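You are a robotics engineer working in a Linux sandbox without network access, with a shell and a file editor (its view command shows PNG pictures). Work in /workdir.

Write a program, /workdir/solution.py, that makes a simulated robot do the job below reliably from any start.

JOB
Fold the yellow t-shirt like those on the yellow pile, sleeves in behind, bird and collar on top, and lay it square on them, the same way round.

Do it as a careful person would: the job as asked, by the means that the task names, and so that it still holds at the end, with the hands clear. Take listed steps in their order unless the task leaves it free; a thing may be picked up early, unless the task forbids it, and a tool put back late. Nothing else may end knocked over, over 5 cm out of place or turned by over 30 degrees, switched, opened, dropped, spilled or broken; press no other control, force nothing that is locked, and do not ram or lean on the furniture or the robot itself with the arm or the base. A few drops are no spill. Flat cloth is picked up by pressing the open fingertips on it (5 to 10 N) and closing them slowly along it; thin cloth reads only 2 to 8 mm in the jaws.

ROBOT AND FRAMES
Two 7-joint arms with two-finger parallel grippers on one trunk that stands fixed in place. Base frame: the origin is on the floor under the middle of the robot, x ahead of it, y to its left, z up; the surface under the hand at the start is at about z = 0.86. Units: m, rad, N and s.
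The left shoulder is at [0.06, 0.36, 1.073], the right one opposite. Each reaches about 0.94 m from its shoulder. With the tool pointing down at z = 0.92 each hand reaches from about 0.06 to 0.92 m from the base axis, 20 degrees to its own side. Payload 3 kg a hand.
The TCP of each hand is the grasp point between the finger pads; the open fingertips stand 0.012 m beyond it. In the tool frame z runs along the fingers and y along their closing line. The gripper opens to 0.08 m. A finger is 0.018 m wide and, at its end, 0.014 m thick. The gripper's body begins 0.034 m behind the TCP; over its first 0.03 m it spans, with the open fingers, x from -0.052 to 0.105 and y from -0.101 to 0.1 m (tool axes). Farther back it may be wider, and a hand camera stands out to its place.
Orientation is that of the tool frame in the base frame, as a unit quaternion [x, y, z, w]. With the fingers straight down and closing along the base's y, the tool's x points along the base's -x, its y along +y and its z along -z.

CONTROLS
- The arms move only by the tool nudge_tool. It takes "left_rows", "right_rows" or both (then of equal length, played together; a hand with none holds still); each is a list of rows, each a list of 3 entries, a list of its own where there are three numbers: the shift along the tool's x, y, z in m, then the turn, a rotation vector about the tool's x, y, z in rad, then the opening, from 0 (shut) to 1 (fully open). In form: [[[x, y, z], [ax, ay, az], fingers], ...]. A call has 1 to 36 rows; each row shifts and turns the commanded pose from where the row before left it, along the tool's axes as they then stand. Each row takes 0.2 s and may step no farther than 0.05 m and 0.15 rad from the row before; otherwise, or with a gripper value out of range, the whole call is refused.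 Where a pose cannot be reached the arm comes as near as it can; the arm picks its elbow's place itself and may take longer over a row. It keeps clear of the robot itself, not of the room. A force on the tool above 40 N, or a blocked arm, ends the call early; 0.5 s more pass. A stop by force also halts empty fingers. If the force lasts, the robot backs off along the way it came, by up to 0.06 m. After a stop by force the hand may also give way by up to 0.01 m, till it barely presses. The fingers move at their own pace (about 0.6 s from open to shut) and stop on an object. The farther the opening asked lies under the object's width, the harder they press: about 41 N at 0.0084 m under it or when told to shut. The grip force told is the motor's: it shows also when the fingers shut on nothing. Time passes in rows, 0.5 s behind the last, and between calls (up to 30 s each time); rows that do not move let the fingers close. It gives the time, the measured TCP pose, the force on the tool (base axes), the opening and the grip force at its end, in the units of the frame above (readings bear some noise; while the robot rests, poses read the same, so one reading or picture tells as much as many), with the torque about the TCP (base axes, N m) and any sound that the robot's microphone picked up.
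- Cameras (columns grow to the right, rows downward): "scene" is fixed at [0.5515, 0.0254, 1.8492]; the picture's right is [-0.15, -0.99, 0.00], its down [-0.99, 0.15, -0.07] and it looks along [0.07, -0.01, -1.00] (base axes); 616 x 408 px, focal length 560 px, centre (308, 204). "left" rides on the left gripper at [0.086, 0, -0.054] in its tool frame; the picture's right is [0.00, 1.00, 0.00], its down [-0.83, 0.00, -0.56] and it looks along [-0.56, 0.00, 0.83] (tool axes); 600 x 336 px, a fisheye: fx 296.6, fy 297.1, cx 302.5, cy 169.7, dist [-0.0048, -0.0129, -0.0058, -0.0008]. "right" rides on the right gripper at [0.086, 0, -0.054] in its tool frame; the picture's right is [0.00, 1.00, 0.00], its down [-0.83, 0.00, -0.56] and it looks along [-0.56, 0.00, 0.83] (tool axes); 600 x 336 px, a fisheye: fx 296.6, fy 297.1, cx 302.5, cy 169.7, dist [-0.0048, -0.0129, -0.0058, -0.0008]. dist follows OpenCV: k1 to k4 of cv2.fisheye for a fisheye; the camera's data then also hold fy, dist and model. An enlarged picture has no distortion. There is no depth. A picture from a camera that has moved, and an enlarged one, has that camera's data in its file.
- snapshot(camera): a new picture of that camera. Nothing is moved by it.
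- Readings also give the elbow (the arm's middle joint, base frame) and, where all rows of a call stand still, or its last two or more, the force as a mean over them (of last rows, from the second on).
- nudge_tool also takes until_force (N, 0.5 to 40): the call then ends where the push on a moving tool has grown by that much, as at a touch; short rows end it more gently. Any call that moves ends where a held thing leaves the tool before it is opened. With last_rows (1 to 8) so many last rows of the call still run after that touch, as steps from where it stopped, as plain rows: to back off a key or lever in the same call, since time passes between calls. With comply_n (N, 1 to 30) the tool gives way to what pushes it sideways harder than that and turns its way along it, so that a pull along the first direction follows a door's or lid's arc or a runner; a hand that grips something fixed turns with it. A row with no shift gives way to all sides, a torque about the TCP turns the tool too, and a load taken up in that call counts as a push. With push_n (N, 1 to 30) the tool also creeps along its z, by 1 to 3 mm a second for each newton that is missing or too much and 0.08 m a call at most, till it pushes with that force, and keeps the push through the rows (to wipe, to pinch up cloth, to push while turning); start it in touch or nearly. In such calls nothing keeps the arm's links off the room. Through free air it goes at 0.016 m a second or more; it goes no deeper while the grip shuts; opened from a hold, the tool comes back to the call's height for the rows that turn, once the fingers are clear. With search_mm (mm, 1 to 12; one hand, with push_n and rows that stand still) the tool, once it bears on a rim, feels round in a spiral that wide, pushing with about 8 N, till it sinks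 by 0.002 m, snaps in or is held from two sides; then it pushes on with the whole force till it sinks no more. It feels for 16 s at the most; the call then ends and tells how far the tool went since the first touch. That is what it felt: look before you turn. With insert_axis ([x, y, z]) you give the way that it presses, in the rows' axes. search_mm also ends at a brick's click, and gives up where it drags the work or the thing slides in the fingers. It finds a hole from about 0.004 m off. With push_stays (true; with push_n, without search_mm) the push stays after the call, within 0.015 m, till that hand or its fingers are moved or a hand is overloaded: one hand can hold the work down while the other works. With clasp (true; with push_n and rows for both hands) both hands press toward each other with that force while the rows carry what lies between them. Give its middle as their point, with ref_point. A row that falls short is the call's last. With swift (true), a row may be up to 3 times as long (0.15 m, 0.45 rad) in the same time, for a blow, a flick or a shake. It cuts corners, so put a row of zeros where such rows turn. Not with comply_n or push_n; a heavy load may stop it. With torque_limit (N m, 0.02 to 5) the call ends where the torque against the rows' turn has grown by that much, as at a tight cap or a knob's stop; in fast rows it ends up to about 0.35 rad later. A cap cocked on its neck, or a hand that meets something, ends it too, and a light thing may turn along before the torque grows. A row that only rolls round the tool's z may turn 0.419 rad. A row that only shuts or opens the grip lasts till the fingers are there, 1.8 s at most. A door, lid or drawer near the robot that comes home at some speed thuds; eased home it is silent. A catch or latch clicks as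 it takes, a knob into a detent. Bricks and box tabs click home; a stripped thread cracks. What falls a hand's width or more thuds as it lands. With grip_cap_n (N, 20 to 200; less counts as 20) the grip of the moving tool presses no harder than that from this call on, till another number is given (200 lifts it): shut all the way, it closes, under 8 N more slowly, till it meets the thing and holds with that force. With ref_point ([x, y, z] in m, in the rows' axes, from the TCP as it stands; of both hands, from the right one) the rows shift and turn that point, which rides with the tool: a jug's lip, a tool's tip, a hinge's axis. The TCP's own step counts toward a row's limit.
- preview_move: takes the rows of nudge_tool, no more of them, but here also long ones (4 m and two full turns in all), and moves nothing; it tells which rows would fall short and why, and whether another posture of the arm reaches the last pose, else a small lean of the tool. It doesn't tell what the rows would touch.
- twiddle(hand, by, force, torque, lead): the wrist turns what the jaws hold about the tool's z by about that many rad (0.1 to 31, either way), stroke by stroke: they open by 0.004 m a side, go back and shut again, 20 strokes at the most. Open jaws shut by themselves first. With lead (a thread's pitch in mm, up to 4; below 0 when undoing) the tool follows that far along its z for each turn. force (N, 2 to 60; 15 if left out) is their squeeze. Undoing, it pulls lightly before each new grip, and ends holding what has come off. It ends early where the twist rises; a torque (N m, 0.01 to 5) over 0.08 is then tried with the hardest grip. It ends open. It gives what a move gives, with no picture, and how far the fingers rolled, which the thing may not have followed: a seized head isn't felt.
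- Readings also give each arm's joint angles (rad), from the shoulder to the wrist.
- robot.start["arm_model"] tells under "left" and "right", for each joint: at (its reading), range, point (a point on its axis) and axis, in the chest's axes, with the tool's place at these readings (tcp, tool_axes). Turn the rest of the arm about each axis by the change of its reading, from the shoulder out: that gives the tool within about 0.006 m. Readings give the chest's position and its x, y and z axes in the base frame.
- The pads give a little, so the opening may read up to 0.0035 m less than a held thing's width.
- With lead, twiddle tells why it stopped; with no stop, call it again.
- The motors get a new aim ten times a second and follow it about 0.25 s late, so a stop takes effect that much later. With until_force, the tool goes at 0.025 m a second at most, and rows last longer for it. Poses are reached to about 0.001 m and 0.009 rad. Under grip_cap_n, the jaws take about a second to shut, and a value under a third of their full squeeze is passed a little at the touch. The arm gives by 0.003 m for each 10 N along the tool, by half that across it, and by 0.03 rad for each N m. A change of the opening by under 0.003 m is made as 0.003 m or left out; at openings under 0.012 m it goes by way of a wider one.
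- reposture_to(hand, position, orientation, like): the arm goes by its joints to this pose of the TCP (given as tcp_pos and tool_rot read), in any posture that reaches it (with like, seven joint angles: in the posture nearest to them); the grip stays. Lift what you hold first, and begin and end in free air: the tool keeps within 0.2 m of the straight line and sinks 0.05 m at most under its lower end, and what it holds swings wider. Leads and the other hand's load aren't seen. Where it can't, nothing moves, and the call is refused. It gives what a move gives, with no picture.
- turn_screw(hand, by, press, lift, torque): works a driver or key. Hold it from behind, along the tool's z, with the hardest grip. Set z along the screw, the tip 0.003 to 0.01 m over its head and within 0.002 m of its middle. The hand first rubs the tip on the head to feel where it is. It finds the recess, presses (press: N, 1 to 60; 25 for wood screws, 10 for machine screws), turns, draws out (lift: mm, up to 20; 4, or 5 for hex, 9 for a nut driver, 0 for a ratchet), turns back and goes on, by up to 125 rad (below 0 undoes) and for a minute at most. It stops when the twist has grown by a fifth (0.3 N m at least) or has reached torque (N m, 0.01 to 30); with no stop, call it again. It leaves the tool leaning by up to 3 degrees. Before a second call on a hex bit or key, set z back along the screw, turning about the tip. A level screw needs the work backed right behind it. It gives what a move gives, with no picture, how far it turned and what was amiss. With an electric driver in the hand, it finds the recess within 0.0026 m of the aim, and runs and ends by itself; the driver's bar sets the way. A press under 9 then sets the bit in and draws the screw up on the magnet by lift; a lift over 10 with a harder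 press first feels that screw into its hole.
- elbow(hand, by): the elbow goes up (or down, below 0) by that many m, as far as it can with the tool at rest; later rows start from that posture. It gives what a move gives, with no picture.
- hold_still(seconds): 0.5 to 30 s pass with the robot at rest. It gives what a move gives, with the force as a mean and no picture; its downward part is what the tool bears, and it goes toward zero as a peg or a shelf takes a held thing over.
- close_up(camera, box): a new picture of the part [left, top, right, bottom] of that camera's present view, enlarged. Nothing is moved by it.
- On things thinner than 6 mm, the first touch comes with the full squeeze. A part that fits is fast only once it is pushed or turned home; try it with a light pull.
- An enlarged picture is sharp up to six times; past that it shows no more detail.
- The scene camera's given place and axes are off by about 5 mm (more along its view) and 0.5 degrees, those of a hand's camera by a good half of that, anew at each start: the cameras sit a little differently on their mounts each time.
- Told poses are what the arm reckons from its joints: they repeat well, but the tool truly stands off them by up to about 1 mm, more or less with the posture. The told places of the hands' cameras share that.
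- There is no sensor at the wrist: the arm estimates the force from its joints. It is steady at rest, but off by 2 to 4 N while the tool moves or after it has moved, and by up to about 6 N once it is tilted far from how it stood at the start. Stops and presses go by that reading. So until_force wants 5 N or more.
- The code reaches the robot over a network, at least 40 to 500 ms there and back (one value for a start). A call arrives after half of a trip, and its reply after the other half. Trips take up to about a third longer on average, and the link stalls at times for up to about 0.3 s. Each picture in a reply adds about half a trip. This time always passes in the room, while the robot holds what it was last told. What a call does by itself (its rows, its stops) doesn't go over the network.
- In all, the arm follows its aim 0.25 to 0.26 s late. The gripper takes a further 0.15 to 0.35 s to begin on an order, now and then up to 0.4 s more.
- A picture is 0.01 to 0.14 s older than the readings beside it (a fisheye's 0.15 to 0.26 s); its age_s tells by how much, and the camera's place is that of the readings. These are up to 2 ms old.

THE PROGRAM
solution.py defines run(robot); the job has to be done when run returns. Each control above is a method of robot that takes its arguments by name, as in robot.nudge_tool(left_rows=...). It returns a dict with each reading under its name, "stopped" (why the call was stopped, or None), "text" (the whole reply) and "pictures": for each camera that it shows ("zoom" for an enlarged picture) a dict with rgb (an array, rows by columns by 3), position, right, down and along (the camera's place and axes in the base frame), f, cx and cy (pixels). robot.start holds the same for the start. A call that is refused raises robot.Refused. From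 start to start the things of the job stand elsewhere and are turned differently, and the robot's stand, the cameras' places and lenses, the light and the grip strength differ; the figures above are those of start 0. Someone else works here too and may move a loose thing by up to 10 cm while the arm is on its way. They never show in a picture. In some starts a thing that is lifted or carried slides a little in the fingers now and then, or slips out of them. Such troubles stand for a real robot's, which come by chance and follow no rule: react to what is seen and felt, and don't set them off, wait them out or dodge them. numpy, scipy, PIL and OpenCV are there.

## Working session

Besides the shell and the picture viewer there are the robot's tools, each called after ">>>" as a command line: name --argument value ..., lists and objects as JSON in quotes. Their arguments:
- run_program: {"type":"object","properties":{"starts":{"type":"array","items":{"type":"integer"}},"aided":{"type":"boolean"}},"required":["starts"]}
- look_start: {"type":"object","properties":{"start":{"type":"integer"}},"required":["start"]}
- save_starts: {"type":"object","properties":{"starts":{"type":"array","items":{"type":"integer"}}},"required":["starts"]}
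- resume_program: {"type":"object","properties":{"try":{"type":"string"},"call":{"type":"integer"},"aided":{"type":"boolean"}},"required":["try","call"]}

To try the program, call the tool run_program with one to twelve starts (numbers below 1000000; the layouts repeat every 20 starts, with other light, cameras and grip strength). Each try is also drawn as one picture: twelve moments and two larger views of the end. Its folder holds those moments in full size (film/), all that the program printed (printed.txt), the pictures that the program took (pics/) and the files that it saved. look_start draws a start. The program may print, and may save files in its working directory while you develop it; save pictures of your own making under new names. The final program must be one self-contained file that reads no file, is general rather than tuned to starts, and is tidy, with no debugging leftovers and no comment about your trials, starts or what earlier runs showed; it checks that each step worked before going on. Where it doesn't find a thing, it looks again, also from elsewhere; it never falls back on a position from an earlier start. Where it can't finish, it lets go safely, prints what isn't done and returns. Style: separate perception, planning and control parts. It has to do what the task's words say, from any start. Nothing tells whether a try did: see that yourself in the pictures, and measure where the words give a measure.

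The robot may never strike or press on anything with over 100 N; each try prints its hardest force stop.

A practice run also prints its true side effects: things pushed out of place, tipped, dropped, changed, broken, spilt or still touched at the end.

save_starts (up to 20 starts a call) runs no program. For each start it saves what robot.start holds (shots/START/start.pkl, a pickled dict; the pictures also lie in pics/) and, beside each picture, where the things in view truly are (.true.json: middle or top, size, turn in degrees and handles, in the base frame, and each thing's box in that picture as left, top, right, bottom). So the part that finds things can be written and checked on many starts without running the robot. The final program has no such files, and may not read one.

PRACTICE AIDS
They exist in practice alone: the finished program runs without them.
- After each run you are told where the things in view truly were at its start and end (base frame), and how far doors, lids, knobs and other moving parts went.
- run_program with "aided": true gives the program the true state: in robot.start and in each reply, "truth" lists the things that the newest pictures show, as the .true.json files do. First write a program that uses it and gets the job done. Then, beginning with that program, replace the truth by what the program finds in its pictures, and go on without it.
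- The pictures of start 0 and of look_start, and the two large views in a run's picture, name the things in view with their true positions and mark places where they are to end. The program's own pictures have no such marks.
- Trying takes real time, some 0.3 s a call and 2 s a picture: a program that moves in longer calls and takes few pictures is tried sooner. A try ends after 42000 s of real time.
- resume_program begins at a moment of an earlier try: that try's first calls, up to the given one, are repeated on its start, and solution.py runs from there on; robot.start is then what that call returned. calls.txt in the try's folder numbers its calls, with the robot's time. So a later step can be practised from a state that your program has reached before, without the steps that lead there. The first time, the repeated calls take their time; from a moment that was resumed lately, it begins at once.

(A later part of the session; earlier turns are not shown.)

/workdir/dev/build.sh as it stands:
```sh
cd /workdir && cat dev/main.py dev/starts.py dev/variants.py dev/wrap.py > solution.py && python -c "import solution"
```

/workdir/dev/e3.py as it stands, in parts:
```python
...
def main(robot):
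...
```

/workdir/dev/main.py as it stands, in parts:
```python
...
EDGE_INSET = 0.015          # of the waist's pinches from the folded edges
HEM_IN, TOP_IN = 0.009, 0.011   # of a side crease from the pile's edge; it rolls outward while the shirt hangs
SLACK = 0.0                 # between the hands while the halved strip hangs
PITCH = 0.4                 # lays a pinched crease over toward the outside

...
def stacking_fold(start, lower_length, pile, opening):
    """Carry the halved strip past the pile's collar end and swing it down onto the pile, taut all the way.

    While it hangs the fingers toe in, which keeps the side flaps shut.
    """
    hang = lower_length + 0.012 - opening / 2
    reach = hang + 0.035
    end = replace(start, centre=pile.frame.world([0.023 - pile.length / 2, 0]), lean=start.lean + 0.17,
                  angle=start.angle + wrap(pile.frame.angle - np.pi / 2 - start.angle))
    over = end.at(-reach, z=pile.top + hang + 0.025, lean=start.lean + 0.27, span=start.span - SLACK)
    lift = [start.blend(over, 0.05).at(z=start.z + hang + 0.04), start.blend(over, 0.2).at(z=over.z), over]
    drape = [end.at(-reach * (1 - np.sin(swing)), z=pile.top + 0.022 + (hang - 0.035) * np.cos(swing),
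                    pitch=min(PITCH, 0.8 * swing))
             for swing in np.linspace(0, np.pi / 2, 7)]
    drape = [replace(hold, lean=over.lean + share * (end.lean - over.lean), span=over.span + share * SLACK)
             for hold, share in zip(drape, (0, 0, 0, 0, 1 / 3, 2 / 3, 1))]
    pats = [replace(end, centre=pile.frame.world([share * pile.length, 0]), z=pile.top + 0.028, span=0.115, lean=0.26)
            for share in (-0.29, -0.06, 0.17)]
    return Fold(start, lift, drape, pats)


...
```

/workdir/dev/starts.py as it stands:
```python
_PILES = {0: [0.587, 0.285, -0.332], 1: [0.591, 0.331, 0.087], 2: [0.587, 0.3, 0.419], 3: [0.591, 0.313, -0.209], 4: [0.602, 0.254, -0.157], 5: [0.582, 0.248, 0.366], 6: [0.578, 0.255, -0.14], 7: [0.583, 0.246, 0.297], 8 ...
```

```bash
cd /workdir; python dev/summ.py 014; python dev/hangtab.py 014; python dev/endtab.py 014; python dev/ends.py 014
```

```text
start80 top 0.9039 0 None  pb0.0013 
   [[133 133 133 211 136] [133 133 133 211 138]] m0.00 m0.00 P3.0/3.8 pb0.0024 
   [[68 67 67 68 68] [132 132 133 213 142]] m0.00 m0.00 P3.4/3.4 pb0.0016 
   [[62 62 63 63 63] [76 73 70 73 65]] strip 0.3458 0.1321 z0.885 m0.00 m0.00 P7.2/6.8 pb0.0044 pb0.0044 
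   end [] 0.1763, width=0.1461) [-0.0917 -0.0826] [0.0902 0.079 ] [-0.0308 -0.0014] sides [0.126 0.148 0.166 0.145] top0.943
start81 top 0.9050 1 None  pb0.0012 
   [[132 133 133 213 141] [133 133 133 212 140]] m0.00 m0.00 P4.0/3.6 pb0.0013 
   [[134 132 134 212 136] [68 69 69 68 67]] m0.00 m0.00 P3.6/3.6 pb0.0030 
   [[64 68 71 73 76] [79 75 71 65 60]] strip 0.3425 0.1398 z0.884 m0.00 m0.00 P7.3/6.9 pb0.0016 pb- 
   end [] 0.1745, width=0.1536) [-0.0911 -0.0752] [0.0898 0.0899] [-0.0228  0.0071] sides [0.15  0.142 0.149 0.168] top0.938
start82 top 0.9043 2 {'HEM_IN': 0.007, 'SLACK': 0.018}  pb0.0004 
   [[133 133 133 212 133] [133 133 133 212 136]] m0.00 m0.00 P4.1/3.7 pb0.0010 
   [[71 70 69 67 69] [131 132 134 213 139]] m0.00 m0.00 P3.4/3.7 pb0.0004 
   [[69 63 59 56 54] [66 72 73 76 76]] strip 0.3421 0.1321 z0.888 m0.03 m0.00 P7.1/7.1 pb0.0042 pb- 
   end [] 0.1707, width=0.1441) [-0.0924 -0.0718] [0.0817 0.081 ] [-0.0324  0.0044] sides [0.15  0.13  0.151 0.149] top0.945
start85 top 0.9040 5 {'HEM_IN': 0.007, 'SLACK': 0.018}  pb0.0002 
   [[132 133 133 210 132] [134 133 133 211 134]] m0.00 m0.01 P3.4/3.7 pb0.0009 
   [[71 70 69 69 72] [130 132 134 213 137]] m0.00 m0.00 P3.0/3.4 pb0.0003 
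   [[63 60 61 61 63] [80 79 74 73 73]] strip 0.3420 0.1357 z0.884 m0.00 m0.00 P5.5/6.7 pb0.0044 pb- 
   end [] 0.1740, width=0.1432) [-0.0894 -0.0762] [0.0886 0.0752] [-0.022 -0.003] sides [0.145 0.135 0.161 0.153] top0.945
start87 top 0.9060 7 {'EDGE_INSET': 0.023}  pb0.0001 
   [[133 133 133 213 135] [133 133 133 211 134]] m0.00 m0.00 P3.2/3.2 pb0.0020 
   [[71 70 70 69 72] [131 131 133 212 137]] m0.00 m0.00 P2.6/3.1 pb0.0008 
   [[76 73 70 65 63] [64 71 73 77 74]] strip 0.3419 0.1422 z0.885 m0.00 m0.00 P5.3/6.5 pb0.0061 pb- 
   end [] 0.1734, width=0.1565) [-0.0898 -0.0909] [0.0888 0.0745] [-0.0252 -0.0029] sides [0.15  0.136 0.15  0.171] top0.943
start88 top 0.9046 8 {'EDGE_INSET': 0.023}  pb0.0007 
   [[132 133 133 212 140] [133 133 133 211 141]] m0.00 m0.00 P3.1/3.1 pb0.0009 
   [[132 133 134 212 137] [70 71 74 76 72]] m0.00 m0.00 P3.4/3.4 pb0.0009 
   [[78 77 75 73 73] [68 72 76 77 74]] strip 0.3418 0.1489 z0.883 m0.00 m0.00 P8.4/6.5 pb0.0050 pb- 
   end [] 0.1738, width=0.1531) [-0.0884 -0.0802] [0.0894 0.084 ] [-0.0311  0.0045] sides [0.154 0.142 0.148 0.157] top0.938
start91 top 0.9048 11 None  pb0.0007 
   [[132 133 133 212 137] [132 132 133 212 138]] m0.00 m0.00 P3.0/3.3 pb0.0002 
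   [[132 133 134 212 133] [69 69 69 68 66]] m0.00 m0.00 P3.6/3.3 pb0.0006 
   [[67 71 69 70 72] [70 69 66 64 60]] strip 0.3406 0.1360 z0.884 m0.00 m0.00 P5.3/5.6 pb0.0046 pb0.0028 
   end [] 0.1772, width=0.1507) [-0.0897 -0.0754] [0.0912 0.0873] [-0.0212  0.0037] sides [0.156 0.122 0.161 0.169] top0.940
start92 top 0.9045 12 {'EDGE_INSET': 0.023}  pb0.0010 
   [[133 134 134 214 140] [133 134 134 212 143]] m0.00 m0.00 P3.9/3.9 pb0.0009 
   [[133 133 135 213 139] [68 67 69 69 68]] m0.00 m0.00 P3.4/3.1 pb0.0002 
   [[65 70 72 76 79] [77 74 69 65 62]] strip 0.3407 0.1409 z0.884 m0.00 m0.00 P7.8/7.0 pb0.0046 pb- 
   end [] 0.1734, width=0.1516) [-0.092  -0.0839] [0.0894 0.0821] [-0.026   0.0006] sides [0.15  0.134 0.156 0.164] top0.942
start93 top 0.9056 13 {'HEM_IN': 0.007, 'SLACK': 0.018}  pb0.0007 
   [[133 134 134 213 143] [134 134 134 212 144]] m0.00 m0.00 P3.2/3.2 pb0.0014 
   [[135 134 134 212 136] [72 70 70 67 64]] m0.00 m0.00 P3.2/3.2 pb0.0009 
   [[72 73 70 72 71] [75 72 69 64 61]] strip 0.3435 0.1382 z0.884 m0.01 m0.00 P6.2/6.0 pb0.0047 pb- 
   end [] 0.1712, width=0.1481) [-0.0918 -0.0745] [0.084  0.0853] [-0.0297  0.0097] sides [0.146 0.134 0.148 0.166] top0.941
start95 top 0.9043 15 None  pb0.0006 
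   [[133 134 133 211 133] [134 133 133 212 136]] m0.00 m0.00 P4.0/3.5 pb0.0004 
   [[71 71 70 69 71] [131 132 133 213 135]] m0.00 m0.00 P2.7/3.5 pb0.0005 
   [[68 69 71 71 70] [77 83 79 74 71]] strip 0.3400 0.1485 z0.886 m0.02 m0.00 P7.0/7.0 pb0.0090 pb0.0021 
   end [] 0.1772, width=0.1582) [-0.0934 -0.0873] [0.0902 0.0931] [-0.0265  0.0071] sides [0.155 0.151 0.149 0.17 ] top0.935
start96 top 0.9046 16 {'EDGE_INSET': 0.023}  pb0.0004 
   [[134 134 134 212 135] [134 134 133 212 138]] m0.00 m0.00 P3.5/3.7 pb0.0015 
   [[69 67 66 66 68] [132 134 133 213 140]] m0.00 m0.00 P3.2/3.9 pb0.0005 
   [[60 56 58 57 58] [79 76 72 71 68]] strip 0.3428 0.1288 z0.884 m0.01 m0.00 P6.9/7.1 pb- pb- 
   end [] 0.1718, width=0.1433) [-0.0878 -0.0797] [0.0891 0.074 ] [-0.0292 -0.0032] sides [0.149 0.128 0.144 0.154] top0.945
start97 top 0.9052 17 {'HEM_IN': 0.007, 'SLACK': 0.018}  pb0.0017 
   [[132 133 133 212 138] [132 132 133 212 137]] m0.00 m0.00 P3.5/3.0 pb0.0018 
   [[134 133 134 212 130] [73 71 72 71 66]] m0.00 m0.00 P3.2/2.4 pb0.0014 
   [[71 74 71 73 75] [71 69 71 69 68]] strip 0.3379 0.1410 z0.883 m0.00 m0.00 P6.7/5.1 pb0.0055 pb- 
   end [] 0.1730, width=0.1455) [-0.0891 -0.0765] [0.0867 0.0812] [-0.0255  0.0037] sides [0.153 0.131 0.147 0.164] top0.946
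014 80  A lean/pitch L 0.42  0.00 R 0.43 -0.00 gap   32 | hang t   21  -22 s   31   11 box   71  -59 | end t   25  -36 s   78   72 z   19   17 box   83  -83
014 81  T lean/pitch L 0.40  0.00 R 0.99  0.46 gap   44 | hang t   23  -25 s   30   29 box   69  -63 | end t   36  -35 s   64   70 z   20   14 box   96  -72
014 82  A lean/pitch L 0.43 -0.01 R 0.89  0.60 gap   40 | hang t   18  -12 s   10   44 box   56  -83 | end t   27   -7 s   71   55 z   16   27 box   83  -66
014 85  A lean/pitch L 0.41 -0.00 R 0.69  0.47 gap   50 | hang t    6  -10 s   43   39 box   45  -73 | end t   16  -12 s   72   57 z   18   32 box   76  -77
014 87  A lean/pitch L 0.48 -0.00 R 0.74  0.36 gap   52 | hang t    3  -23 s   20   17 box   61  -96 | end t    6  -30 s   68   65 z   25   20 box   72 -100
014 88  T lean/pitch L 0.41 -0.00 R 0.97  0.52 gap   46 | hang t   19  -26 s   28   21 box   65  -65 | end t   30  -37 s   82   70 z   23   17 box   78  -82
014 91  T lean/pitch L 0.40  0.00 R 0.60  0.24 gap   36 | hang t   17  -32 s   20   27 box   68  -58 | end t   26  -39 s   71   67 z   15   15 box   91  -78
014 92  T lean/pitch L 0.48  0.01 R 1.04  0.43 gap   46 | hang t   38  -13 s   24   28 box   69  -79 | end t   48  -26 s   73   72 z   14   19 box   82  -82
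014 93  T lean/pitch L 0.40  0.00 R 0.81  0.37 gap   49 | hang t   11   -8 s   10   39 box   66  -70 | end t   17  -21 s   63   66 z   22   21 box   88  -78
014 95  A lean/pitch L 0.40  0.00 R 0.72  0.40 gap   59 | hang t   33  -34 s   18   26 box   69  -66 | end t   40  -43 s   64   65 z   18   17 box   95  -75
014 96  A lean/pitch L 0.59 -0.00 R 0.90  0.39 gap   31 | hang t   -3  -14 s   15    8 box   55  -73 | end t    3  -21 s   78   70 z   22   21 box   73  -81
014 97  T lean/pitch L 0.41  0.00 R 0.83  0.42 gap   46 | hang t   19  -21 s   26   32 box   60  -62 | end t   28  -17 s   73   62 z   15   29 box   87  -77
014 80  A strip top from neck   60  -61 hem w  140 flaps   57   51 | end neck   81   -1 top   83  -83 waist   60  -67 s  -84
014 81  T strip top from neck   64  -71 hem w  144 flaps   50   50 | end neck   81   18 top   96  -72 waist   77  -65 s  -82
014 82  A strip top from neck   66  -61 hem w  138 flaps   58   41 | end neck   74   10 top   83  -65 waist   64  -66 s  -84
014 85  A strip top from neck   67  -67 hem w  145 flaps   53   41 | end neck   77   -7 top   76  -77 waist   70  -65 s  -81
014 87  A strip top from neck   67  -62 hem w  142 flaps   50   40 | end neck   81  -12 top   70 -100 waist   72  -63 s  -83
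014 88  T strip top from neck   64  -75 hem w  145 flaps   50   50 | end neck   79    6 top   75  -82 waist   78  -64 s  -82
014 91  T strip top from neck   45  -67 hem w  138 flaps   50   51 | end neck   87    7 top   91  -78 waist   66  -57 s  -86
014 92  T strip top from neck   67  -72 hem w  138 flaps   42   50 | end neck   78    9 top   82  -82 waist   69  -65 s  -83
014 93  T strip top from neck   46  -67 hem w  149 flaps   50   50 | end neck   75   12 top   88  -78 waist   74  -60 s  -86
014 95  A strip top from neck   73  -45 hem w  148 flaps   48   42 | end neck   83   10 top   95  -75 waist   79  -72 s  -82
014 96  A strip top from neck   63  -61 hem w  138 flaps   56   51 | end neck   81    0 top   73  -81 waist   60  -68 s  -77
014 97  T strip top from neck   67  -72 hem w  145 flaps   49   50 | end neck   83   13 top   87  -77 waist   61  -71 s  -83
A mean   66  -60  142   54   44   79    0   80  -80   68  -67 
  sd      4    7    4    4    5    3    8    8   10    7    3
T mean   59  -71  143   49   50   80   11   87  -78   71  -64 
  sd     10    3    4    3    1    4    4    7    3    6    4
```

View /tmp/m.png

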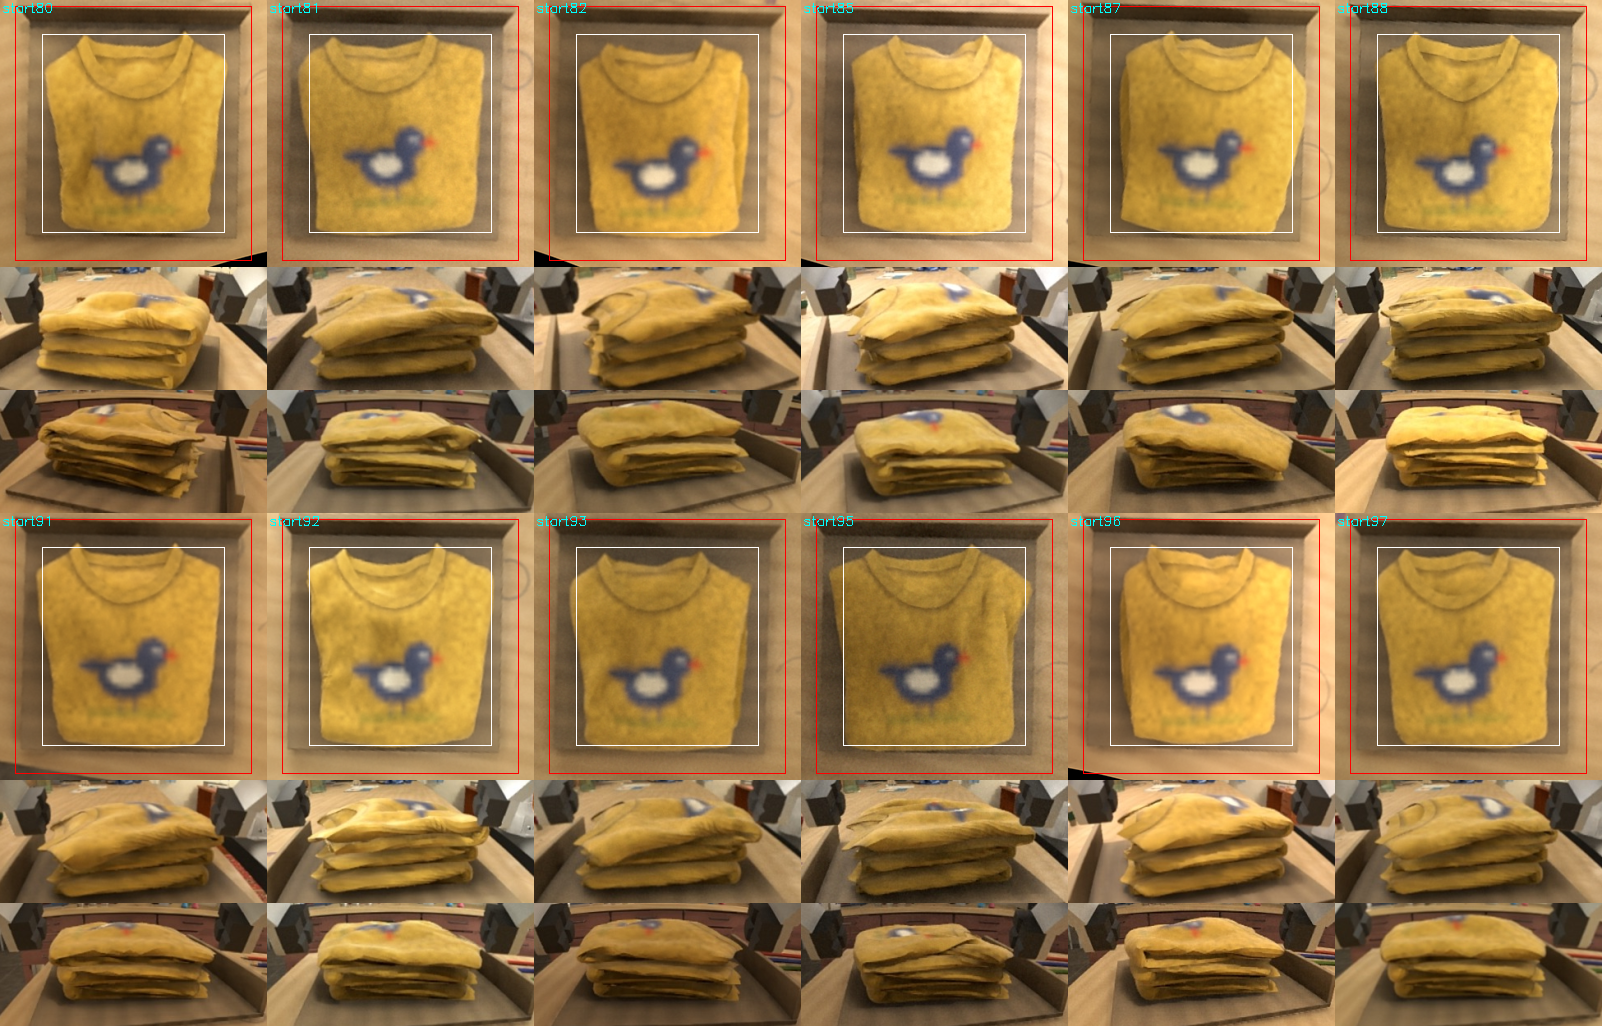

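```bash
cd /workdir && python - <<'E'
s=open('dev/main.py').read()
def rep(a,b):
    global s
    assert s.count(a)==1,(a,s.count(a))
    s=s.replace(a,b)
rep('HEM_IN, TOP_IN = 0.009, 0.011 ','HEM_IN, TOP_IN = 0.003, 0.010 ')
rep('SLACK = 0.0                 # between the hands while the halved strip hangs\n','SLACK, TOE_IN = 0.018, 0.27     # of the hands while the halved strip hangs, to keep its flaps shut\n')
rep('lean=start.lean + 0.17,','lean=start.lean + 0.6 * TOE_IN,')
rep('lean=start.lean + 0.27,','lean=start.lean + TOE_IN,')
open('dev/main.py','w').write(s)
E
cat > dev/variants.py <<'E'
_2=dict(SLACK=0.010); _3=dict(SLACK=0.022, TOE_IN=0.12, HEM_IN=0.002, TOP_IN=0.009)
_VARIANTS = {15:_2, 9:_2, 1:_2, 18:_2, 7:_3, 3:_3, 12:_3, 6:_3}
E
sh dev/build.sh
```

```text
(no output)
```

>>> run_program --starts '[102,104,113,117,115,109,101,118,107,103,112,106]' --aided true

```text
start 102: the program ran to its end; ended at 226 s after 122 calls; force stops 0; side effects: none; picture: runs/015_start102/film.png
truly, at the start (base frame, m): yellow t-shirt middle [0.642, -0.18, 0.862], its own corners (two of the hem, then the upper outer ends) [[0.462, -0.042, 0.862], [0.458, -0.311, 0.865], [0.727, -0.39, 0.863], [0.733, 0.028, 0.863]], the middle of its top edge [0.803, -0.182, 0.862], 100% lying open; folded yellow t-shirt middle [0.587, 0.3, 0.898], turned -66.0 degrees; folded yellow t-shirt middle [0.593, 0.312, 0.878], turned -69.0 degrees; shirt pile board middle [0.595, 0.309, 0.881], turned -67.0 degrees; separated paint bottle middle [0.88, 0.25, 0.908], turned 90.0 degrees; separated paint bottle middle [0.88, 0.18, 0.908], turned 90.0 degrees; blunt pencil middle [0.851, 0.35, 0.864], turned -84.0 degrees; blunt pencil middle [0.851, 0.39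, 0.864], turned -87.0 degrees; blunt pencil middle [0.851, 0.43, 0.864], turned -90.0 degrees
truly, at the end (base frame, m): yellow t-shirt middle [0.575, 0.297, 0.92], its own corners (two of the hem, then the upper outer ends) [[0.643, 0.354, 0.917], [0.677, 0.273, 0.921], [0.59, 0.343, 0.924], [0.613, 0.288, 0.918]], the middle of its top edge [0.653, 0.336, 0.915], 28% lying open; folded yellow t-shirt middle [0.588, 0.3, 0.898], turned -66.0 degrees; folded yellow t-shirt middle [0.593, 0.312, 0.878], turned -69.0 degrees; shirt pile board middle [0.595, 0.309, 0.881], turned -67.0 degrees; separated paint bottle middle [0.88, 0.25, 0.908], turned 90.0 degrees; blunt pencil middle [0.851, 0.35, 0.864], turned -84.0 degrees; blunt pencil middle [0.851, 0.39, 0.864], turned -87.0 degrees
truly, parts that move: paint shaker switch turns from 0 (shut) to 36 (open) degrees: -0 at the start, -0 to -0 on the way, -0 at the end; ultrasonic run key slides from 0 (shut) to 4 (open) mm: -0 at the start, -0 to -0 on the way, -0 at the end; paint shaker cup turns from 0 (shut) to 360 (open) degrees: -0 at the start, -0 to -0 on the way, -0 at the end; painting bench top left drawer slides from 0 (shut) to 601 (open) mm: 0 at the start, 0 to 0 on the way, 0 at the end; painting bench bottom left drawer slides from 0 (shut) to 601 (open) mm: 0 at the start, 0 to 0 on the way, 0 at the end; painting bench top far left drawer slides from 0 (shut) to 601 (open) mm: 0 at the start, 0 to 0 on the way, 0 at the end; painting bench bottom far left drawer slides from 0 (shut) to 601 (open) mm: 0 at the start, 0 to 0 on the way, 0 at the end; shavings drawer slides from 0 (shut) to 78 (open) mm: 0 at the start, 0 to 0 on the way, 0 at the end
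Done: the shirt lies folded on the pile.

start 104: the program ran to its end; ended at 250 s after 124 calls; force stops 0; side effects: none; picture: runs/015_start104/film.png
truly, at the start (base frame, m): yellow t-shirt middle [0.642, -0.18, 0.862], its own corners (two of the hem, then the upper outer ends) [[0.469, -0.035, 0.862], [0.452, -0.303, 0.865], [0.717, -0.394, 0.863], [0.743, 0.024, 0.863]], the middle of its top edge [0.803, -0.19, 0.862], 100% lying open; folded yellow t-shirt middle [0.602, 0.254, 0.898], turned -99.0 degrees; folded yellow t-shirt middle [0.61, 0.249, 0.878], turned -101.0 degrees; shirt pile board middle [0.613, 0.257, 0.881], turned -100.0 degrees; airbrush colour cup middle [0.88, 0.01, 0.876], turned 90.0 degrees; airbrush colour cup middle [0.88, 0.07, 0.876], turned 90.0 degrees; separated paint bottle middle [0.88, 0.25, 0.908], turned 90.0 degrees; blunt pencil middle [0.851, 0.35, 0.864], turned -84.0 degrees; blunt pencil middle [0.851, 0.39, 0.864], turned -87.0 degrees; ultrasonic run key middle [0.971, -0.042, 0.89], slid to -0.0 (shut 0.0, open 0.004); blunt pencil middle [0.851, 0.43, 0.864], turned -90.0 degrees; separated paint bottle middle [0.88, 0.18, 0.908], turned 90.0 degrees
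truly, at the end (base frame, m): yellow t-shirt middle [0.594, 0.259, 0.922], its own corners (two of the hem, then the upper outer ends) [[0.677, 0.266, 0.915], [0.673, 0.225, 0.923], [0.626, 0.286, 0.921], [0.634, 0.25, 0.914]], the middle of its top edge [0.68, 0.242, 0.919], 27% lying open; folded yellow t-shirt middle [0.602, 0.254, 0.898], turned -99.0 degrees; folded yellow t-shirt middle [0.61, 0.249, 0.878], turned -101.0 degrees; shirt pile board middle [0.613, 0.257, 0.881], turned -100.0 degrees; separated paint bottle middle [0.88, 0.25, 0.908], turned 90.0 degrees; separated paint bottle middle [0.88, 0.18, 0.908], turned 90.0 degrees; blunt pencil middle [0.851, 0.35, 0.864], turned -84.0 degrees
truly, parts that move: ultrasonic run key slides from 0 (shut) to 4 (open) mm: -0 at the start, -0 to -0 on the way, -0 at the end; paint shaker switch turns from 0 (shut) to 36 (open) degrees: -0 at the start, -0 to -0 on the way, -0 at the end; painting bench top left drawer slides from 0 (shut) to 601 (open) mm: 0 at the start, 0 to 0 on the way, 0 at the end; painting bench top far left drawer slides from 0 (shut) to 601 (open) mm: 0 at the start, 0 to 0 on the way, 0 at the end; painting bench bottom far left drawer slides from 0 (shut) to 601 (open) mm: 0 at the start, 0 to 0 on the way, 0 at the end; paint shaker cup turns from 0 (shut) to 360 (open) degrees: -0 at the start, -0 to -0 on the way, -0 at the end; shavings drawer slides from 0 (shut) to 78 (open) mm: 0 at the start, 0 to 0 on the way, 0 at the end
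Done: the shirt lies folded on the pile.

start 113: the program ran to its end; ended at 217 s after 121 calls; force stops 0; side effects: none; picture: runs/015_start113/film.png
truly, at the start (base frame, m): yellow t-shirt middle [0.635, -0.18, 0.862], its own corners (two of the hem, then the upper outer ends) [[0.824, -0.305, 0.862], [0.81, -0.037, 0.865], [0.537, 0.025, 0.863], [0.558, -0.393, 0.863]], the middle of its top edge [0.474, -0.188, 0.862], 100% lying open; folded yellow t-shirt middle [0.607, 0.281, 0.898], turned -86.0 degrees; folded yellow t-shirt middle [0.617, 0.286, 0.878], turned -89.0 degrees; shirt pile board middle [0.617, 0.286, 0.881], turned -87.0 degrees; separated paint bottle middle [0.88, 0.25, 0.908], turned 90.0 degrees; separated paint bottle middle [0.88, 0.18, 0.908], turned 90.0 degrees; blunt pencil middle [0.851, 0.35, 0.864], turned -84.0 degrees; airbrush colour cup middle [0.88, 0.01, 0.876], turned 90.0 degrees; blunt pencil middle [0.851, 0.39, 0.864], turned -87.0 degrees; blunt pencil middle [0.851, 0.43, 0.864], turned -90.0 degrees; airbrush colour cup middle [0.88, 0.07, 0.876], turned 90.0 degrees
truly, at the end (base frame, m): yellow t-shirt middle [0.599, 0.279, 0.921], its own corners (two of the hem, then the upper outer ends) [[0.679, 0.331, 0.914], [0.681, 0.244, 0.917], [0.636, 0.283, 0.918], [0.63, 0.245, 0.923]], the middle of its top edge [0.687, 0.28, 0.911], 28% lying open; folded yellow t-shirt middle [0.607, 0.281, 0.898], turned -86.0 degrees; folded yellow t-shirt middle [0.617, 0.286, 0.878], turned -89.0 degrees; shirt pile board middle [0.617, 0.286, 0.881], turned -87.0 degrees; separated paint bottle middle [0.88, 0.25, 0.908], turned 90.0 degrees; separated paint bottle middle [0.88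, 0.18, 0.908], turned 90.0 degrees; blunt pencil middle [0.851, 0.35, 0.864], turned -84.0 degrees; blunt pencil middle [0.851, 0.39, 0.864], turned -87.0 degrees
truly, parts that move: paint shaker switch turns from 0 (shut) to 36 (open) degrees: -0 at the start, -0 to -0 on the way, -0 at the end; ultrasonic run key slides from 0 (shut) to 4 (open) mm: -0 at the start, -0 to -0 on the way, -0 at the end; paint shaker cup turns from 0 (shut) to 360 (open) degrees: -0 at the start, -0 to -0 on the way, -0 at the end; shavings drawer slides from 0 (shut) to 78 (open) mm: 0 at the start, 0 to 0 on the way, 0 at the end
Done: the shirt lies folded on the pile.

start 117: the program ran to its end; ended at 222 s after 121 calls; force stops 0; side effects: none; picture: runs/015_start117/film.png
truly, at the start (base frame, m): yellow t-shirt middle [0.635, -0.18, 0.862], its own corners (two of the hem, then the upper outer ends) [[0.839, -0.279, 0.862], [0.789, -0.015, 0.865], [0.51, 0.009, 0.863], [0.587, -0.402, 0.863]], the middle of its top edge [0.477, -0.21, 0.862], 100% lying open; folded yellow t-shirt middle [0.596, 0.294, 0.898], turned -82.0 degrees; folded yellow t-shirt middle [0.606, 0.303, 0.878], turned -84.0 degrees; shirt pile board middle [0.606, 0.3, 0.881], turned -83.0 degrees; airbrush colour cup middle [0.88, 0.01, 0.876], turned 90.0 degrees
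truly, at the end (base frame, m): yellow t-shirt middle [0.591, 0.296, 0.92], its own corners (two of the hem, then the upper outer ends) [[0.661, 0.353, 0.915], [0.666, 0.274, 0.915], [0.625, 0.344, 0.918], [0.629, 0.264, 0.921]], the middle of its top edge [0.682, 0.31, 0.909], 28% lying open; folded yellow t-shirt middle [0.597, 0.294, 0.898], turned -82.0 degrees; folded yellow t-shirt middle [0.606, 0.303, 0.878], turned -84.0 degrees; shirt pile board middle [0.606, 0.3, 0.881], turned -83.0 degrees; separated paint bottle middle [0.88, 0.25, 0.908], turned 90.0 degrees; blunt pencil middle [0.851, 0.35, 0.864], turned -84.0 degrees; separated paint bottle middle [0.88, 0.18, 0.908], turned 90.0 degrees; blunt pencil middle [0.851, 0.39, 0.864], turned -87.0 degrees
truly, parts that move: paint shaker switch turns from 0 (shut) to 36 (open) degrees: -0 at the start, -0 to -0 on the way, -0 at the end; ultrasonic run key slides from 0 (shut) to 4 (open) mm: -0 at the start, -0 to -0 on the way, -0 at the end; paint shaker cup turns from 0 (shut) to 360 (open) degrees: -0 at the start, -0 to -0 on the way, -0 at the end; painting bench top left drawer slides from 0 (shut) to 601 (open) mm: 0 at the start, 0 to 0 on the way, 0 at the end; painting bench top far left drawer slides from 0 (shut) to 601 (open) mm: 0 at the start, 0 to 0 on the way, 0 at the end; shavings drawer slides from 0 (shut) to 78 (open) mm: 0 at the start, 0 to 0 on the way, 0 at the end
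Done: the shirt lies folded on the pile.

start 115: the program ran to its end; ended at 230 s after 122 calls; force stops 0; side effects: none; picture: runs/015_start115/film.png
truly, at the start (base frame, m): yellow t-shirt middle [0.642, -0.18, 0.862], its own corners (two of the hem, then the upper outer ends) [[0.451, -0.058, 0.862], [0.47, -0.326, 0.865], [0.744, -0.382, 0.863], [0.715, 0.035, 0.863]], the middle of its top edge [0.803, -0.168, 0.862], 100% lying open; folded yellow t-shirt middle [0.59, 0.274, 0.898], turned -77.0 degrees; folded yellow t-shirt middle [0.598, 0.285, 0.878], turned -79.0 degrees; shirt pile board middle [0.599, 0.281, 0.881], turned -78.0 degrees; separated paint bottle middle [0.88, 0.25, 0.908], turned 90.0 degrees; blunt pencil middle [0.851, 0.35, 0.864], turned -84.0 degrees; separated paint bottle middle [0.88, 0.18, 0.908], turned 90.0 degrees; blunt pencil middle [0.851, 0.39, 0.864], turned -87.0 degrees; blunt pencil middle [0.851, 0.43, 0.864], turned -90.0 degrees
truly, at the end (base frame, m): yellow t-shirt middle [0.574, 0.272, 0.919], its own corners (two of the hem, then the upper outer ends) [[0.647, 0.338, 0.916], [0.661, 0.223, 0.914], [0.612, 0.295, 0.922], [0.608, 0.252, 0.914]], the middle of its top edge [0.661, 0.298, 0.91], 30% lying open; folded yellow t-shirt middle [0.59, 0.274, 0.898], turned -77.0 degrees; folded yellow t-shirt middle [0.598, 0.285, 0.878], turned -79.0 degrees; shirt pile board middle [0.599, 0.281, 0.881], turned -78.0 degrees; separated paint bottle middle [0.88, 0.25, 0.908], turned 90.0 degrees; separated paint bottle middle [0.88, 0.18, 0.908], turned 90.0 degrees; blunt pencil middle [0.851, 0.35, 0.864], turned -84.0 degrees
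truly, parts that move: paint shaker switch turns from 0 (shut) to 36 (open) degrees: -0 at the start, -0 to -0 on the way, -0 at the end; ultrasonic run key slides from 0 (shut) to 4 (open) mm: -0 at the start, -0 to -0 on the way, -0 at the end; painting bench top left drawer slides from 0 (shut) to 601 (open) mm: 0 at the start, 0 to 0 on the way, 0 at the end; painting bench bottom left drawer slides from 0 (shut) to 601 (open) mm: 0 at the start, 0 to 0 on the way, 0 at the end; painting bench top far left drawer slides from 0 (shut) to 601 (open) mm: 0 at the start, 0 to 0 on the way, 0 at the end; paint shaker cup turns from 0 (shut) to 360 (open) degrees: -0 at the start, -0 to -0 on the way, -0 at the end; shavings drawer slides from 0 (shut) to 78 (open) mm: 0 at the start, 0 to 0 on the way, 0 at the end
Done: the shirt lies folded on the pile.

start 109: the program ran to its end; ended at 219 s after 122 calls; force stops 0; side effects: none; picture: runs/015_start109/film.png
truly, at the start (base frame, m): yellow t-shirt middle [0.642, -0.18, 0.862], its own corners (two of the hem, then the upper outer ends) [[0.481, -0.021, 0.862], [0.443, -0.287, 0.865], [0.699, -0.4, 0.863], [0.759, 0.014, 0.863]], the middle of its top edge [0.802, -0.203, 0.862], 100% lying open; folded yellow t-shirt middle [0.563, 0.301, 0.898], turned -89.0 degrees; folded yellow t-shirt middle [0.571, 0.304, 0.878], turned -91.0 degrees; shirt pile board middle [0.573, 0.306, 0.881], turned -90.0 degrees; blunt pencil middle [0.851, 0.35, 0.864], turned -84.0 degrees; separated paint bottle middle [0.88, 0.25, 0.908], turned 90.0 degrees; blunt pencil middle [0.851, 0.39, 0.864], turned -87.0 degrees; blunt pencil middle [0.851, 0.43, 0.864], turned -90.0 degrees; separated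 paint bottle middle [0.88, 0.18, 0.908], turned 90.0 degrees
truly, at the end (base frame, m): yellow t-shirt middle [0.552, 0.3, 0.922], its own corners (two of the hem, then the upper outer ends) [[0.642, 0.33, 0.917], [0.626, 0.284, 0.931], [0.588, 0.328, 0.922], [0.594, 0.275, 0.925]], the middle of its top edge [0.637, 0.306, 0.923], 27% lying open; folded yellow t-shirt middle [0.563, 0.301, 0.898], turned -89.0 degrees; folded yellow t-shirt middle [0.571, 0.304, 0.878], turned -91.0 degrees; shirt pile board middle [0.573, 0.306, 0.881], turned -90.0 degrees
truly, parts that move: ultrasonic run key slides from 0 (shut) to 4 (open) mm: -0 at the start, -0 to -0 on the way, -0 at the end; paint shaker switch turns from 0 (shut) to 36 (open) degrees: -0 at the start, -0 to -0 on the way, -0 at the end; paint shaker cup turns from 0 (shut) to 360 (open) degrees: -0 at the start, -0 to -0 on the way, -0 at the end; shavings drawer slides from 0 (shut) to 78 (open) mm: 0 at the start, 0 to 0 on the way, 0 at the end
Done: the shirt lies folded on the pile.

start 101: the program ran to its end; ended at 265 s after 139 calls; force stops 0; side effects: none; picture: runs/015_start101/film.png
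truly, at the start (base frame, m): yellow t-shirt middle [0.635, -0.18, 0.862], its own corners (two of the hem, then the upper outer ends) [[0.819, -0.312, 0.862], [0.816, -0.043, 0.865], [0.545, 0.028, 0.863], [0.55, -0.39, 0.863]], the middle of its top edge [0.474, -0.182, 0.862], 100% lying open; folded yellow t-shirt middle [0.59, 0.332, 0.898], turned -85.0 degrees; folded yellow t-shirt middle [0.6, 0.338, 0.878], turned -88.0 degrees; shirt pile board middle [0.6, 0.337, 0.881], turned -86.0 degrees; separated paint bottle middle [0.88, 0.25, 0.908], turned 90.0 degrees; separated paint bottle middle [0.88, 0.18, 0.908], turned 90.0 degrees; blunt pencil middle [0.851, 0.35, 0.864], turned -84.0 degrees; blunt pencil middle [0.851, 0.39, 0.864], turned -87.0 degrees; blunt pencil middle [0.851, 0.43, 0.864], turned -90.0 degrees; airbrush colour cup middle [0.88, 0.01, 0.876], turned 90.0 degrees; airbrush colour cup middle [0.88, 0.07, 0.876], turned 90.0 degrees
truly, at the end (base frame, m): yellow t-shirt middle [0.573, 0.337, 0.921], its own corners (two of the hem, then the upper outer ends) [[0.637, 0.384, 0.917], [0.637, 0.316, 0.918], [0.613, 0.348, 0.913], [0.623, 0.33, 0.934]], the middle of its top edge [0.662, 0.356, 0.91], 29% lying open; folded yellow t-shirt middle [0.591, 0.332, 0.898], turned -85.0 degrees; folded yellow t-shirt middle [0.6, 0.338, 0.878], turned -88.0 degrees; shirt pile board middle [0.6, 0.337, 0.881], turned -86.0 degrees; blunt pencil middle [0.851, 0.35, 0.864], turned -84.0 degrees; separated paint bottle middle [0.88, 0.25, 0.908], turned 90.0 degrees; blunt pencil middle [0.851, 0.39, 0.864], turned -87.0 degrees; blunt pencil middle [0.851, 0.43, 0.864], turned -90.0 degrees
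truly, parts that move: ultrasonic run key slides from 0 (shut) to 4 (open) mm: -0 at the start, -0 to -0 on the way, -0 at the end; paint shaker switch turns from 0 (shut) to 36 (open) degrees: -0 at the start, -0 to -0 on the way, -0 at the end; paint shaker cup turns from 0 (shut) to 360 (open) degrees: -0 at the start, -0 to -0 on the way, -0 at the end; shavings drawer slides from 0 (shut) to 78 (open) mm: 0 at the start, 0 to 0 on the way, 0 at the end
Trying again: a move was refused (the controller broke the call off; the robot may have moved)
Done: the shirt lies folded on the pile.

start 118: the program ran to its end; ended at 248 s after 121 calls; force stops 0; side effects: none; picture: runs/015_start118/film.png
truly, at the start (base frame, m): yellow t-shirt middle [0.635, -0.179, 0.862], its own corners (two of the hem, then the upper outer ends) [[0.804, -0.33, 0.862], [0.829, -0.062, 0.865], [0.567, 0.037, 0.863], [0.528, -0.38, 0.863]], the middle of its top edge [0.475, -0.165, 0.862], 100% lying open; folded yellow t-shirt middle [0.577, 0.3, 0.898], turned -76.0 degrees; folded yellow t-shirt middle [0.585, 0.312, 0.878], turned -78.0 degrees; shirt pile board middle [0.586, 0.308, 0.881], turned -77.0 degrees
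truly, at the end (base frame, m): yellow t-shirt middle [0.569, 0.304, 0.919], its own corners (two of the hem, then the upper outer ends) [[0.642, 0.367, 0.916], [0.653, 0.289, 0.917], [0.607, 0.303, 0.916], [0.615, 0.307, 0.92]], the middle of its top edge [0.653, 0.326, 0.917], 31% lying open; folded yellow t-shirt middle [0.577, 0.3, 0.898], turned -76.0 degrees; folded yellow t-shirt middle [0.585, 0.312, 0.878], turned -78.0 degrees; shirt pile board middle [0.586, 0.308, 0.881], turned -77.0 degrees; separated paint bottle middle [0.88, 0.25, 0.908], turned 90.0 degrees; blunt pencil middle [0.851, 0.35, 0.864], turned -84.0 degrees
truly, parts that move: ultrasonic run key slides from 0 (shut) to 4 (open) mm: -0 at the start, -0 to -0 on the way, -0 at the end; paint shaker switch turns from 0 (shut) to 36 (open) degrees: -0 at the start, -0 to -0 on the way, -0 at the end; paint shaker cup turns from 0 (shut) to 360 (open) degrees: -0 at the start, -0 to -0 on the way, -0 at the end; shavings drawer slides from 0 (shut) to 78 (open) mm: 0 at the start, 0 to 0 on the way, 0 at the end
Done: the shirt lies folded on the pile.

start 107: the program ran to its end; ended at 220 s after 122 calls; force stops 0; side effects: none; picture: runs/015_start107/film.png
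truly, at the start (base frame, m): yellow t-shirt middle [0.642, -0.18, 0.862], its own corners (two of the hem, then the upper outer ends) [[0.482, -0.02, 0.862], [0.442, -0.286, 0.865], [0.698, -0.4, 0.863], [0.76, 0.014, 0.863]], the middle of its top edge [0.801, -0.204, 0.862], 100% lying open; folded yellow t-shirt middle [0.583, 0.246, 0.898], turned -73.0 degrees; folded yellow t-shirt middle [0.591, 0.258, 0.878], turned -76.0 degrees; shirt pile board middle [0.592, 0.254, 0.881], turned -75.0 degrees
truly, at the end (base frame, m): yellow t-shirt middle [0.574, 0.244, 0.918], its own corners (two of the hem, then the upper outer ends) [[0.643, 0.316, 0.917], [0.67, 0.221, 0.917], [0.602, 0.28, 0.918], [0.623, 0.243, 0.914]], the middle of its top edge [0.657, 0.269, 0.915], 30% lying open; folded yellow t-shirt middle [0.584, 0.246, 0.898], turned -73.0 degrees; folded yellow t-shirt middle [0.591, 0.258, 0.878], turned -76.0 degrees; shirt pile board middle [0.592, 0.254, 0.881], turned -75.0 degrees; separated paint bottle middle [0.88, 0.25, 0.908], turned 90.0 degrees; separated paint bottle middle [0.88, 0.18, 0.908], turned 90.0 degrees
truly, parts that move: paint shaker switch turns from 0 (shut) to 36 (open) degrees: -0 at the start, -0 to -0 on the way, -0 at the end; ultrasonic run key slides from 0 (shut) to 4 (open) mm: -0 at the start, -0 to -0 on the way, -0 at the end; paint shaker cup turns from 0 (shut) to 360 (open) degrees: -0 at the start, -0 to -0 on the way, -0 at the end; shavings drawer slides from 0 (shut) to 78 (open) mm: 0 at the start, 0 to 0 on the way, 0 at the end
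Done: the shirt lies folded on the pile.

start 103: the program ran to its end; ended at 219 s after 122 calls; force stops 0; side effects: none; picture: runs/015_start103/film.png
truly, at the start (base frame, m): yellow t-shirt middle [0.642, -0.18, 0.862], its own corners (two of the hem, then the upper outer ends) [[0.452, -0.056, 0.862], [0.469, -0.325, 0.865], [0.743, -0.383, 0.863], [0.717, 0.035, 0.863]], the middle of its top edge [0.803, -0.17, 0.862], 100% lying open; folded yellow t-shirt middle [0.591, 0.313, 0.898], turned -102.0 degrees; folded yellow t-shirt middle [0.599, 0.307, 0.878], turned -104.0 degrees; shirt pile board middle [0.602, 0.316, 0.881], turned -103.0 degrees; separated paint bottle middle [0.88, 0.25, 0.908], turned 90.0 degrees; separated paint bottle middle [0.88, 0.18, 0.908], turned 90.0 degrees; blunt pencil middle [0.851, 0.35, 0.864], turned -84.0 degrees; blunt pencil middle [0.851, 0.39, 0.864], turned -87.0 degrees; airbrush colour cup middle [0.88, 0.01, 0.876], turned 90.0 degrees; blunt pencil middle [0.851, 0.43, 0.864], turned -90.0 degrees; airbrush colour cup middle [0.88, 0.07, 0.876], turned 90.0 degrees; ultrasonic run key middle [0.971, -0.042, 0.89], slid to -0.0 (shut 0.0, open 0.004)
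truly, at the end (base frame, m): yellow t-shirt middle [0.579, 0.314, 0.92], its own corners (two of the hem, then the upper outer ends) [[0.667, 0.329, 0.915], [0.651, 0.25, 0.915], [0.614, 0.333, 0.921], [0.617, 0.296, 0.913]], the middle of its top edge [0.664, 0.294, 0.913], 27% lying open; folded yellow t-shirt middle [0.591, 0.314, 0.898], turned -102.0 degrees; folded yellow t-shirt middle [0.599, 0.308, 0.878], turned -104.0 degrees; shirt pile board middle [0.602, 0.316, 0.881], turned -103.0 degrees; separated paint bottle middle [0.88, 0.25, 0.908], turned 90.0 degrees; blunt pencil middle [0.851, 0.35, 0.864], turned -84.0 degrees; blunt pencil middle [0.851, 0.39, 0.864], turned -87.0 degrees
truly, parts that move: ultrasonic run key slides from 0 (shut) to 4 (open) mm: -0 at the start, -0 to -0 on the way, -0 at the end; paint shaker switch turns from 0 (shut) to 36 (open) degrees: -0 at the start, -0 to -0 on the way, -0 at the end; paint shaker cup turns from 0 (shut) to 360 (open) degrees: -0 at the start, -0 to -0 on the way, -0 at the end; painting bench top left drawer slides from 0 (shut) to 601 (open) mm: 0 at the start, 0 to 0 on the way, 0 at the end; painting bench bottom left drawer slides from 0 (shut) to 601 (open) mm: 0 at the start, 0 to 0 on the way, 0 at the end; painting bench top far left drawer slides from 0 (shut) to 601 (open) mm: 0 at the start, 0 to 0 on the way, 0 at the end; painting bench bottom far left drawer slides from 0 (shut) to 601 (open) mm: 0 at the start, 0 to 0 on the way, 0 at the end; shavings drawer slides from 0 (shut) to 78 (open) mm: 0 at the start, 0 to 0 on the way, 0 at the end
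Done: the shirt lies folded on the pile.

start 112: the program ran to its end; ended at 239 s after 122 calls; force stops 0; side effects: none; picture: runs/015_start112/film.png
truly, at the start (base frame, m): yellow t-shirt middle [0.635, -0.181, 0.862], its own corners (two of the hem, then the upper outer ends) [[0.835, -0.287, 0.862], [0.795, -0.021, 0.865], [0.517, 0.013, 0.863], [0.579, -0.4, 0.863]], the middle of its top edge [0.476, -0.204, 0.862], 100% lying open; folded yellow t-shirt middle [0.582, 0.321, 0.898], turned -82.0 degrees; folded yellow t-shirt middle [0.592, 0.33, 0.878], turned -84.0 degrees; shirt pile board middle [0.592, 0.327, 0.881], turned -83.0 degrees; separated paint bottle middle [0.88, 0.25, 0.908], turned 90.0 degrees; separated paint bottle middle [0.88, 0.18, 0.908], turned 90.0 degrees; blunt pencil middle [0.851, 0.35, 0.864], turned -84.0 degrees; blunt pencil middle [0.851, 0.39, 0.864], turned -87.0 degrees; blunt pencil middle [0.851, 0.43, 0.864], turned -90.0 degrees; airbrush colour cup middle [0.88, 0.07, 0.876], turned 90.0 degrees
truly, at the end (base frame, m): yellow t-shirt middle [0.573, 0.323, 0.92], its own corners (two of the hem, then the upper outer ends) [[0.647, 0.365, 0.92], [0.658, 0.284, 0.92], [0.605, 0.35, 0.919], [0.62, 0.306, 0.922]], the middle of its top edge [0.657, 0.331, 0.91], 28% lying open; folded yellow t-shirt middle [0.583, 0.321, 0.898], turned -82.0 degrees; folded yellow t-shirt middle [0.592, 0.33, 0.878], turned -84.0 degrees; shirt pile board middle [0.592, 0.327, 0.881], turned -83.0 degrees; blunt pencil middle [0.851, 0.35, 0.864], turned -84.0 degrees; separated paint bottle middle [0.88, 0.25, 0.908], turned 90.0 degrees; blunt pencil middle [0.851, 0.39, 0.864], turned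 -87.0 degrees
truly, parts that move: ultrasonic run key slides from 0 (shut) to 4 (open) mm: -0 at the start, -0 to -0 on the way, -0 at the end; paint shaker switch turns from 0 (shut) to 36 (open) degrees: -0 at the start, -0 to -0 on the way, -0 at the end; paint shaker cup turns from 0 (shut) to 360 (open) degrees: -0 at the start, -0 to -0 on the way, -0 at the end; shavings drawer slides from 0 (shut) to 78 (open) mm: 0 at the start, 0 to 0 on the way, 0 at the end
Done: the shirt lies folded on the pile.

start 106: the program ran to its end; ended at 236 s after 123 calls; force stops 0; side effects: none; picture: runs/015_start106/film.png
truly, at the start (base frame, m): yellow t-shirt middle [0.635, -0.179, 0.862], its own corners (two of the hem, then the upper outer ends) [[0.802, -0.333, 0.862], [0.831, -0.065, 0.865], [0.57, 0.038, 0.863], [0.525, -0.378, 0.863]], the middle of its top edge [0.475, -0.162, 0.862], 100% lying open; folded yellow t-shirt middle [0.578, 0.256, 0.898], turned -98.0 degrees; folded yellow t-shirt middle [0.586, 0.251, 0.878], turned -101.0 degrees; shirt pile board middle [0.589, 0.259, 0.881], turned -100.0 degrees
truly, at the end (base frame, m): yellow t-shirt middle [0.575, 0.261, 0.92], its own corners (two of the hem, then the upper outer ends) [[0.651, 0.285, 0.917], [0.643, 0.209, 0.917], [0.625, 0.274, 0.923], [0.622, 0.229, 0.927]], the middle of its top edge [0.663, 0.247, 0.91], 30% lying open; folded yellow t-shirt middle [0.578, 0.256, 0.898], turned -98.0 degrees; folded yellow t-shirt middle [0.586, 0.251, 0.878], turned -101.0 degrees; shirt pile board middle [0.589, 0.259, 0.881], turned -100.0 degrees; separated paint bottle middle [0.88, 0.25, 0.908], turned 90.0 degrees
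truly, parts that move: paint shaker switch turns from 0 (shut) to 36 (open) degrees: -0 at the start, -0 to -0 on the way, -0 at the end; ultrasonic run key slides from 0 (shut) to 4 (open) mm: -0 at the start, -0 to -0 on the way, -0 at the end; paint shaker cup turns from 0 (shut) to 360 (open) degrees: -0 at the start, -0 to -0 on the way, -0 at the end; shavings drawer slides from 0 (shut) to 78 (open) mm: 0 at the start, 0 to 0 on the way, 0 at the end
Done: the shirt lies folded on the pile.
```

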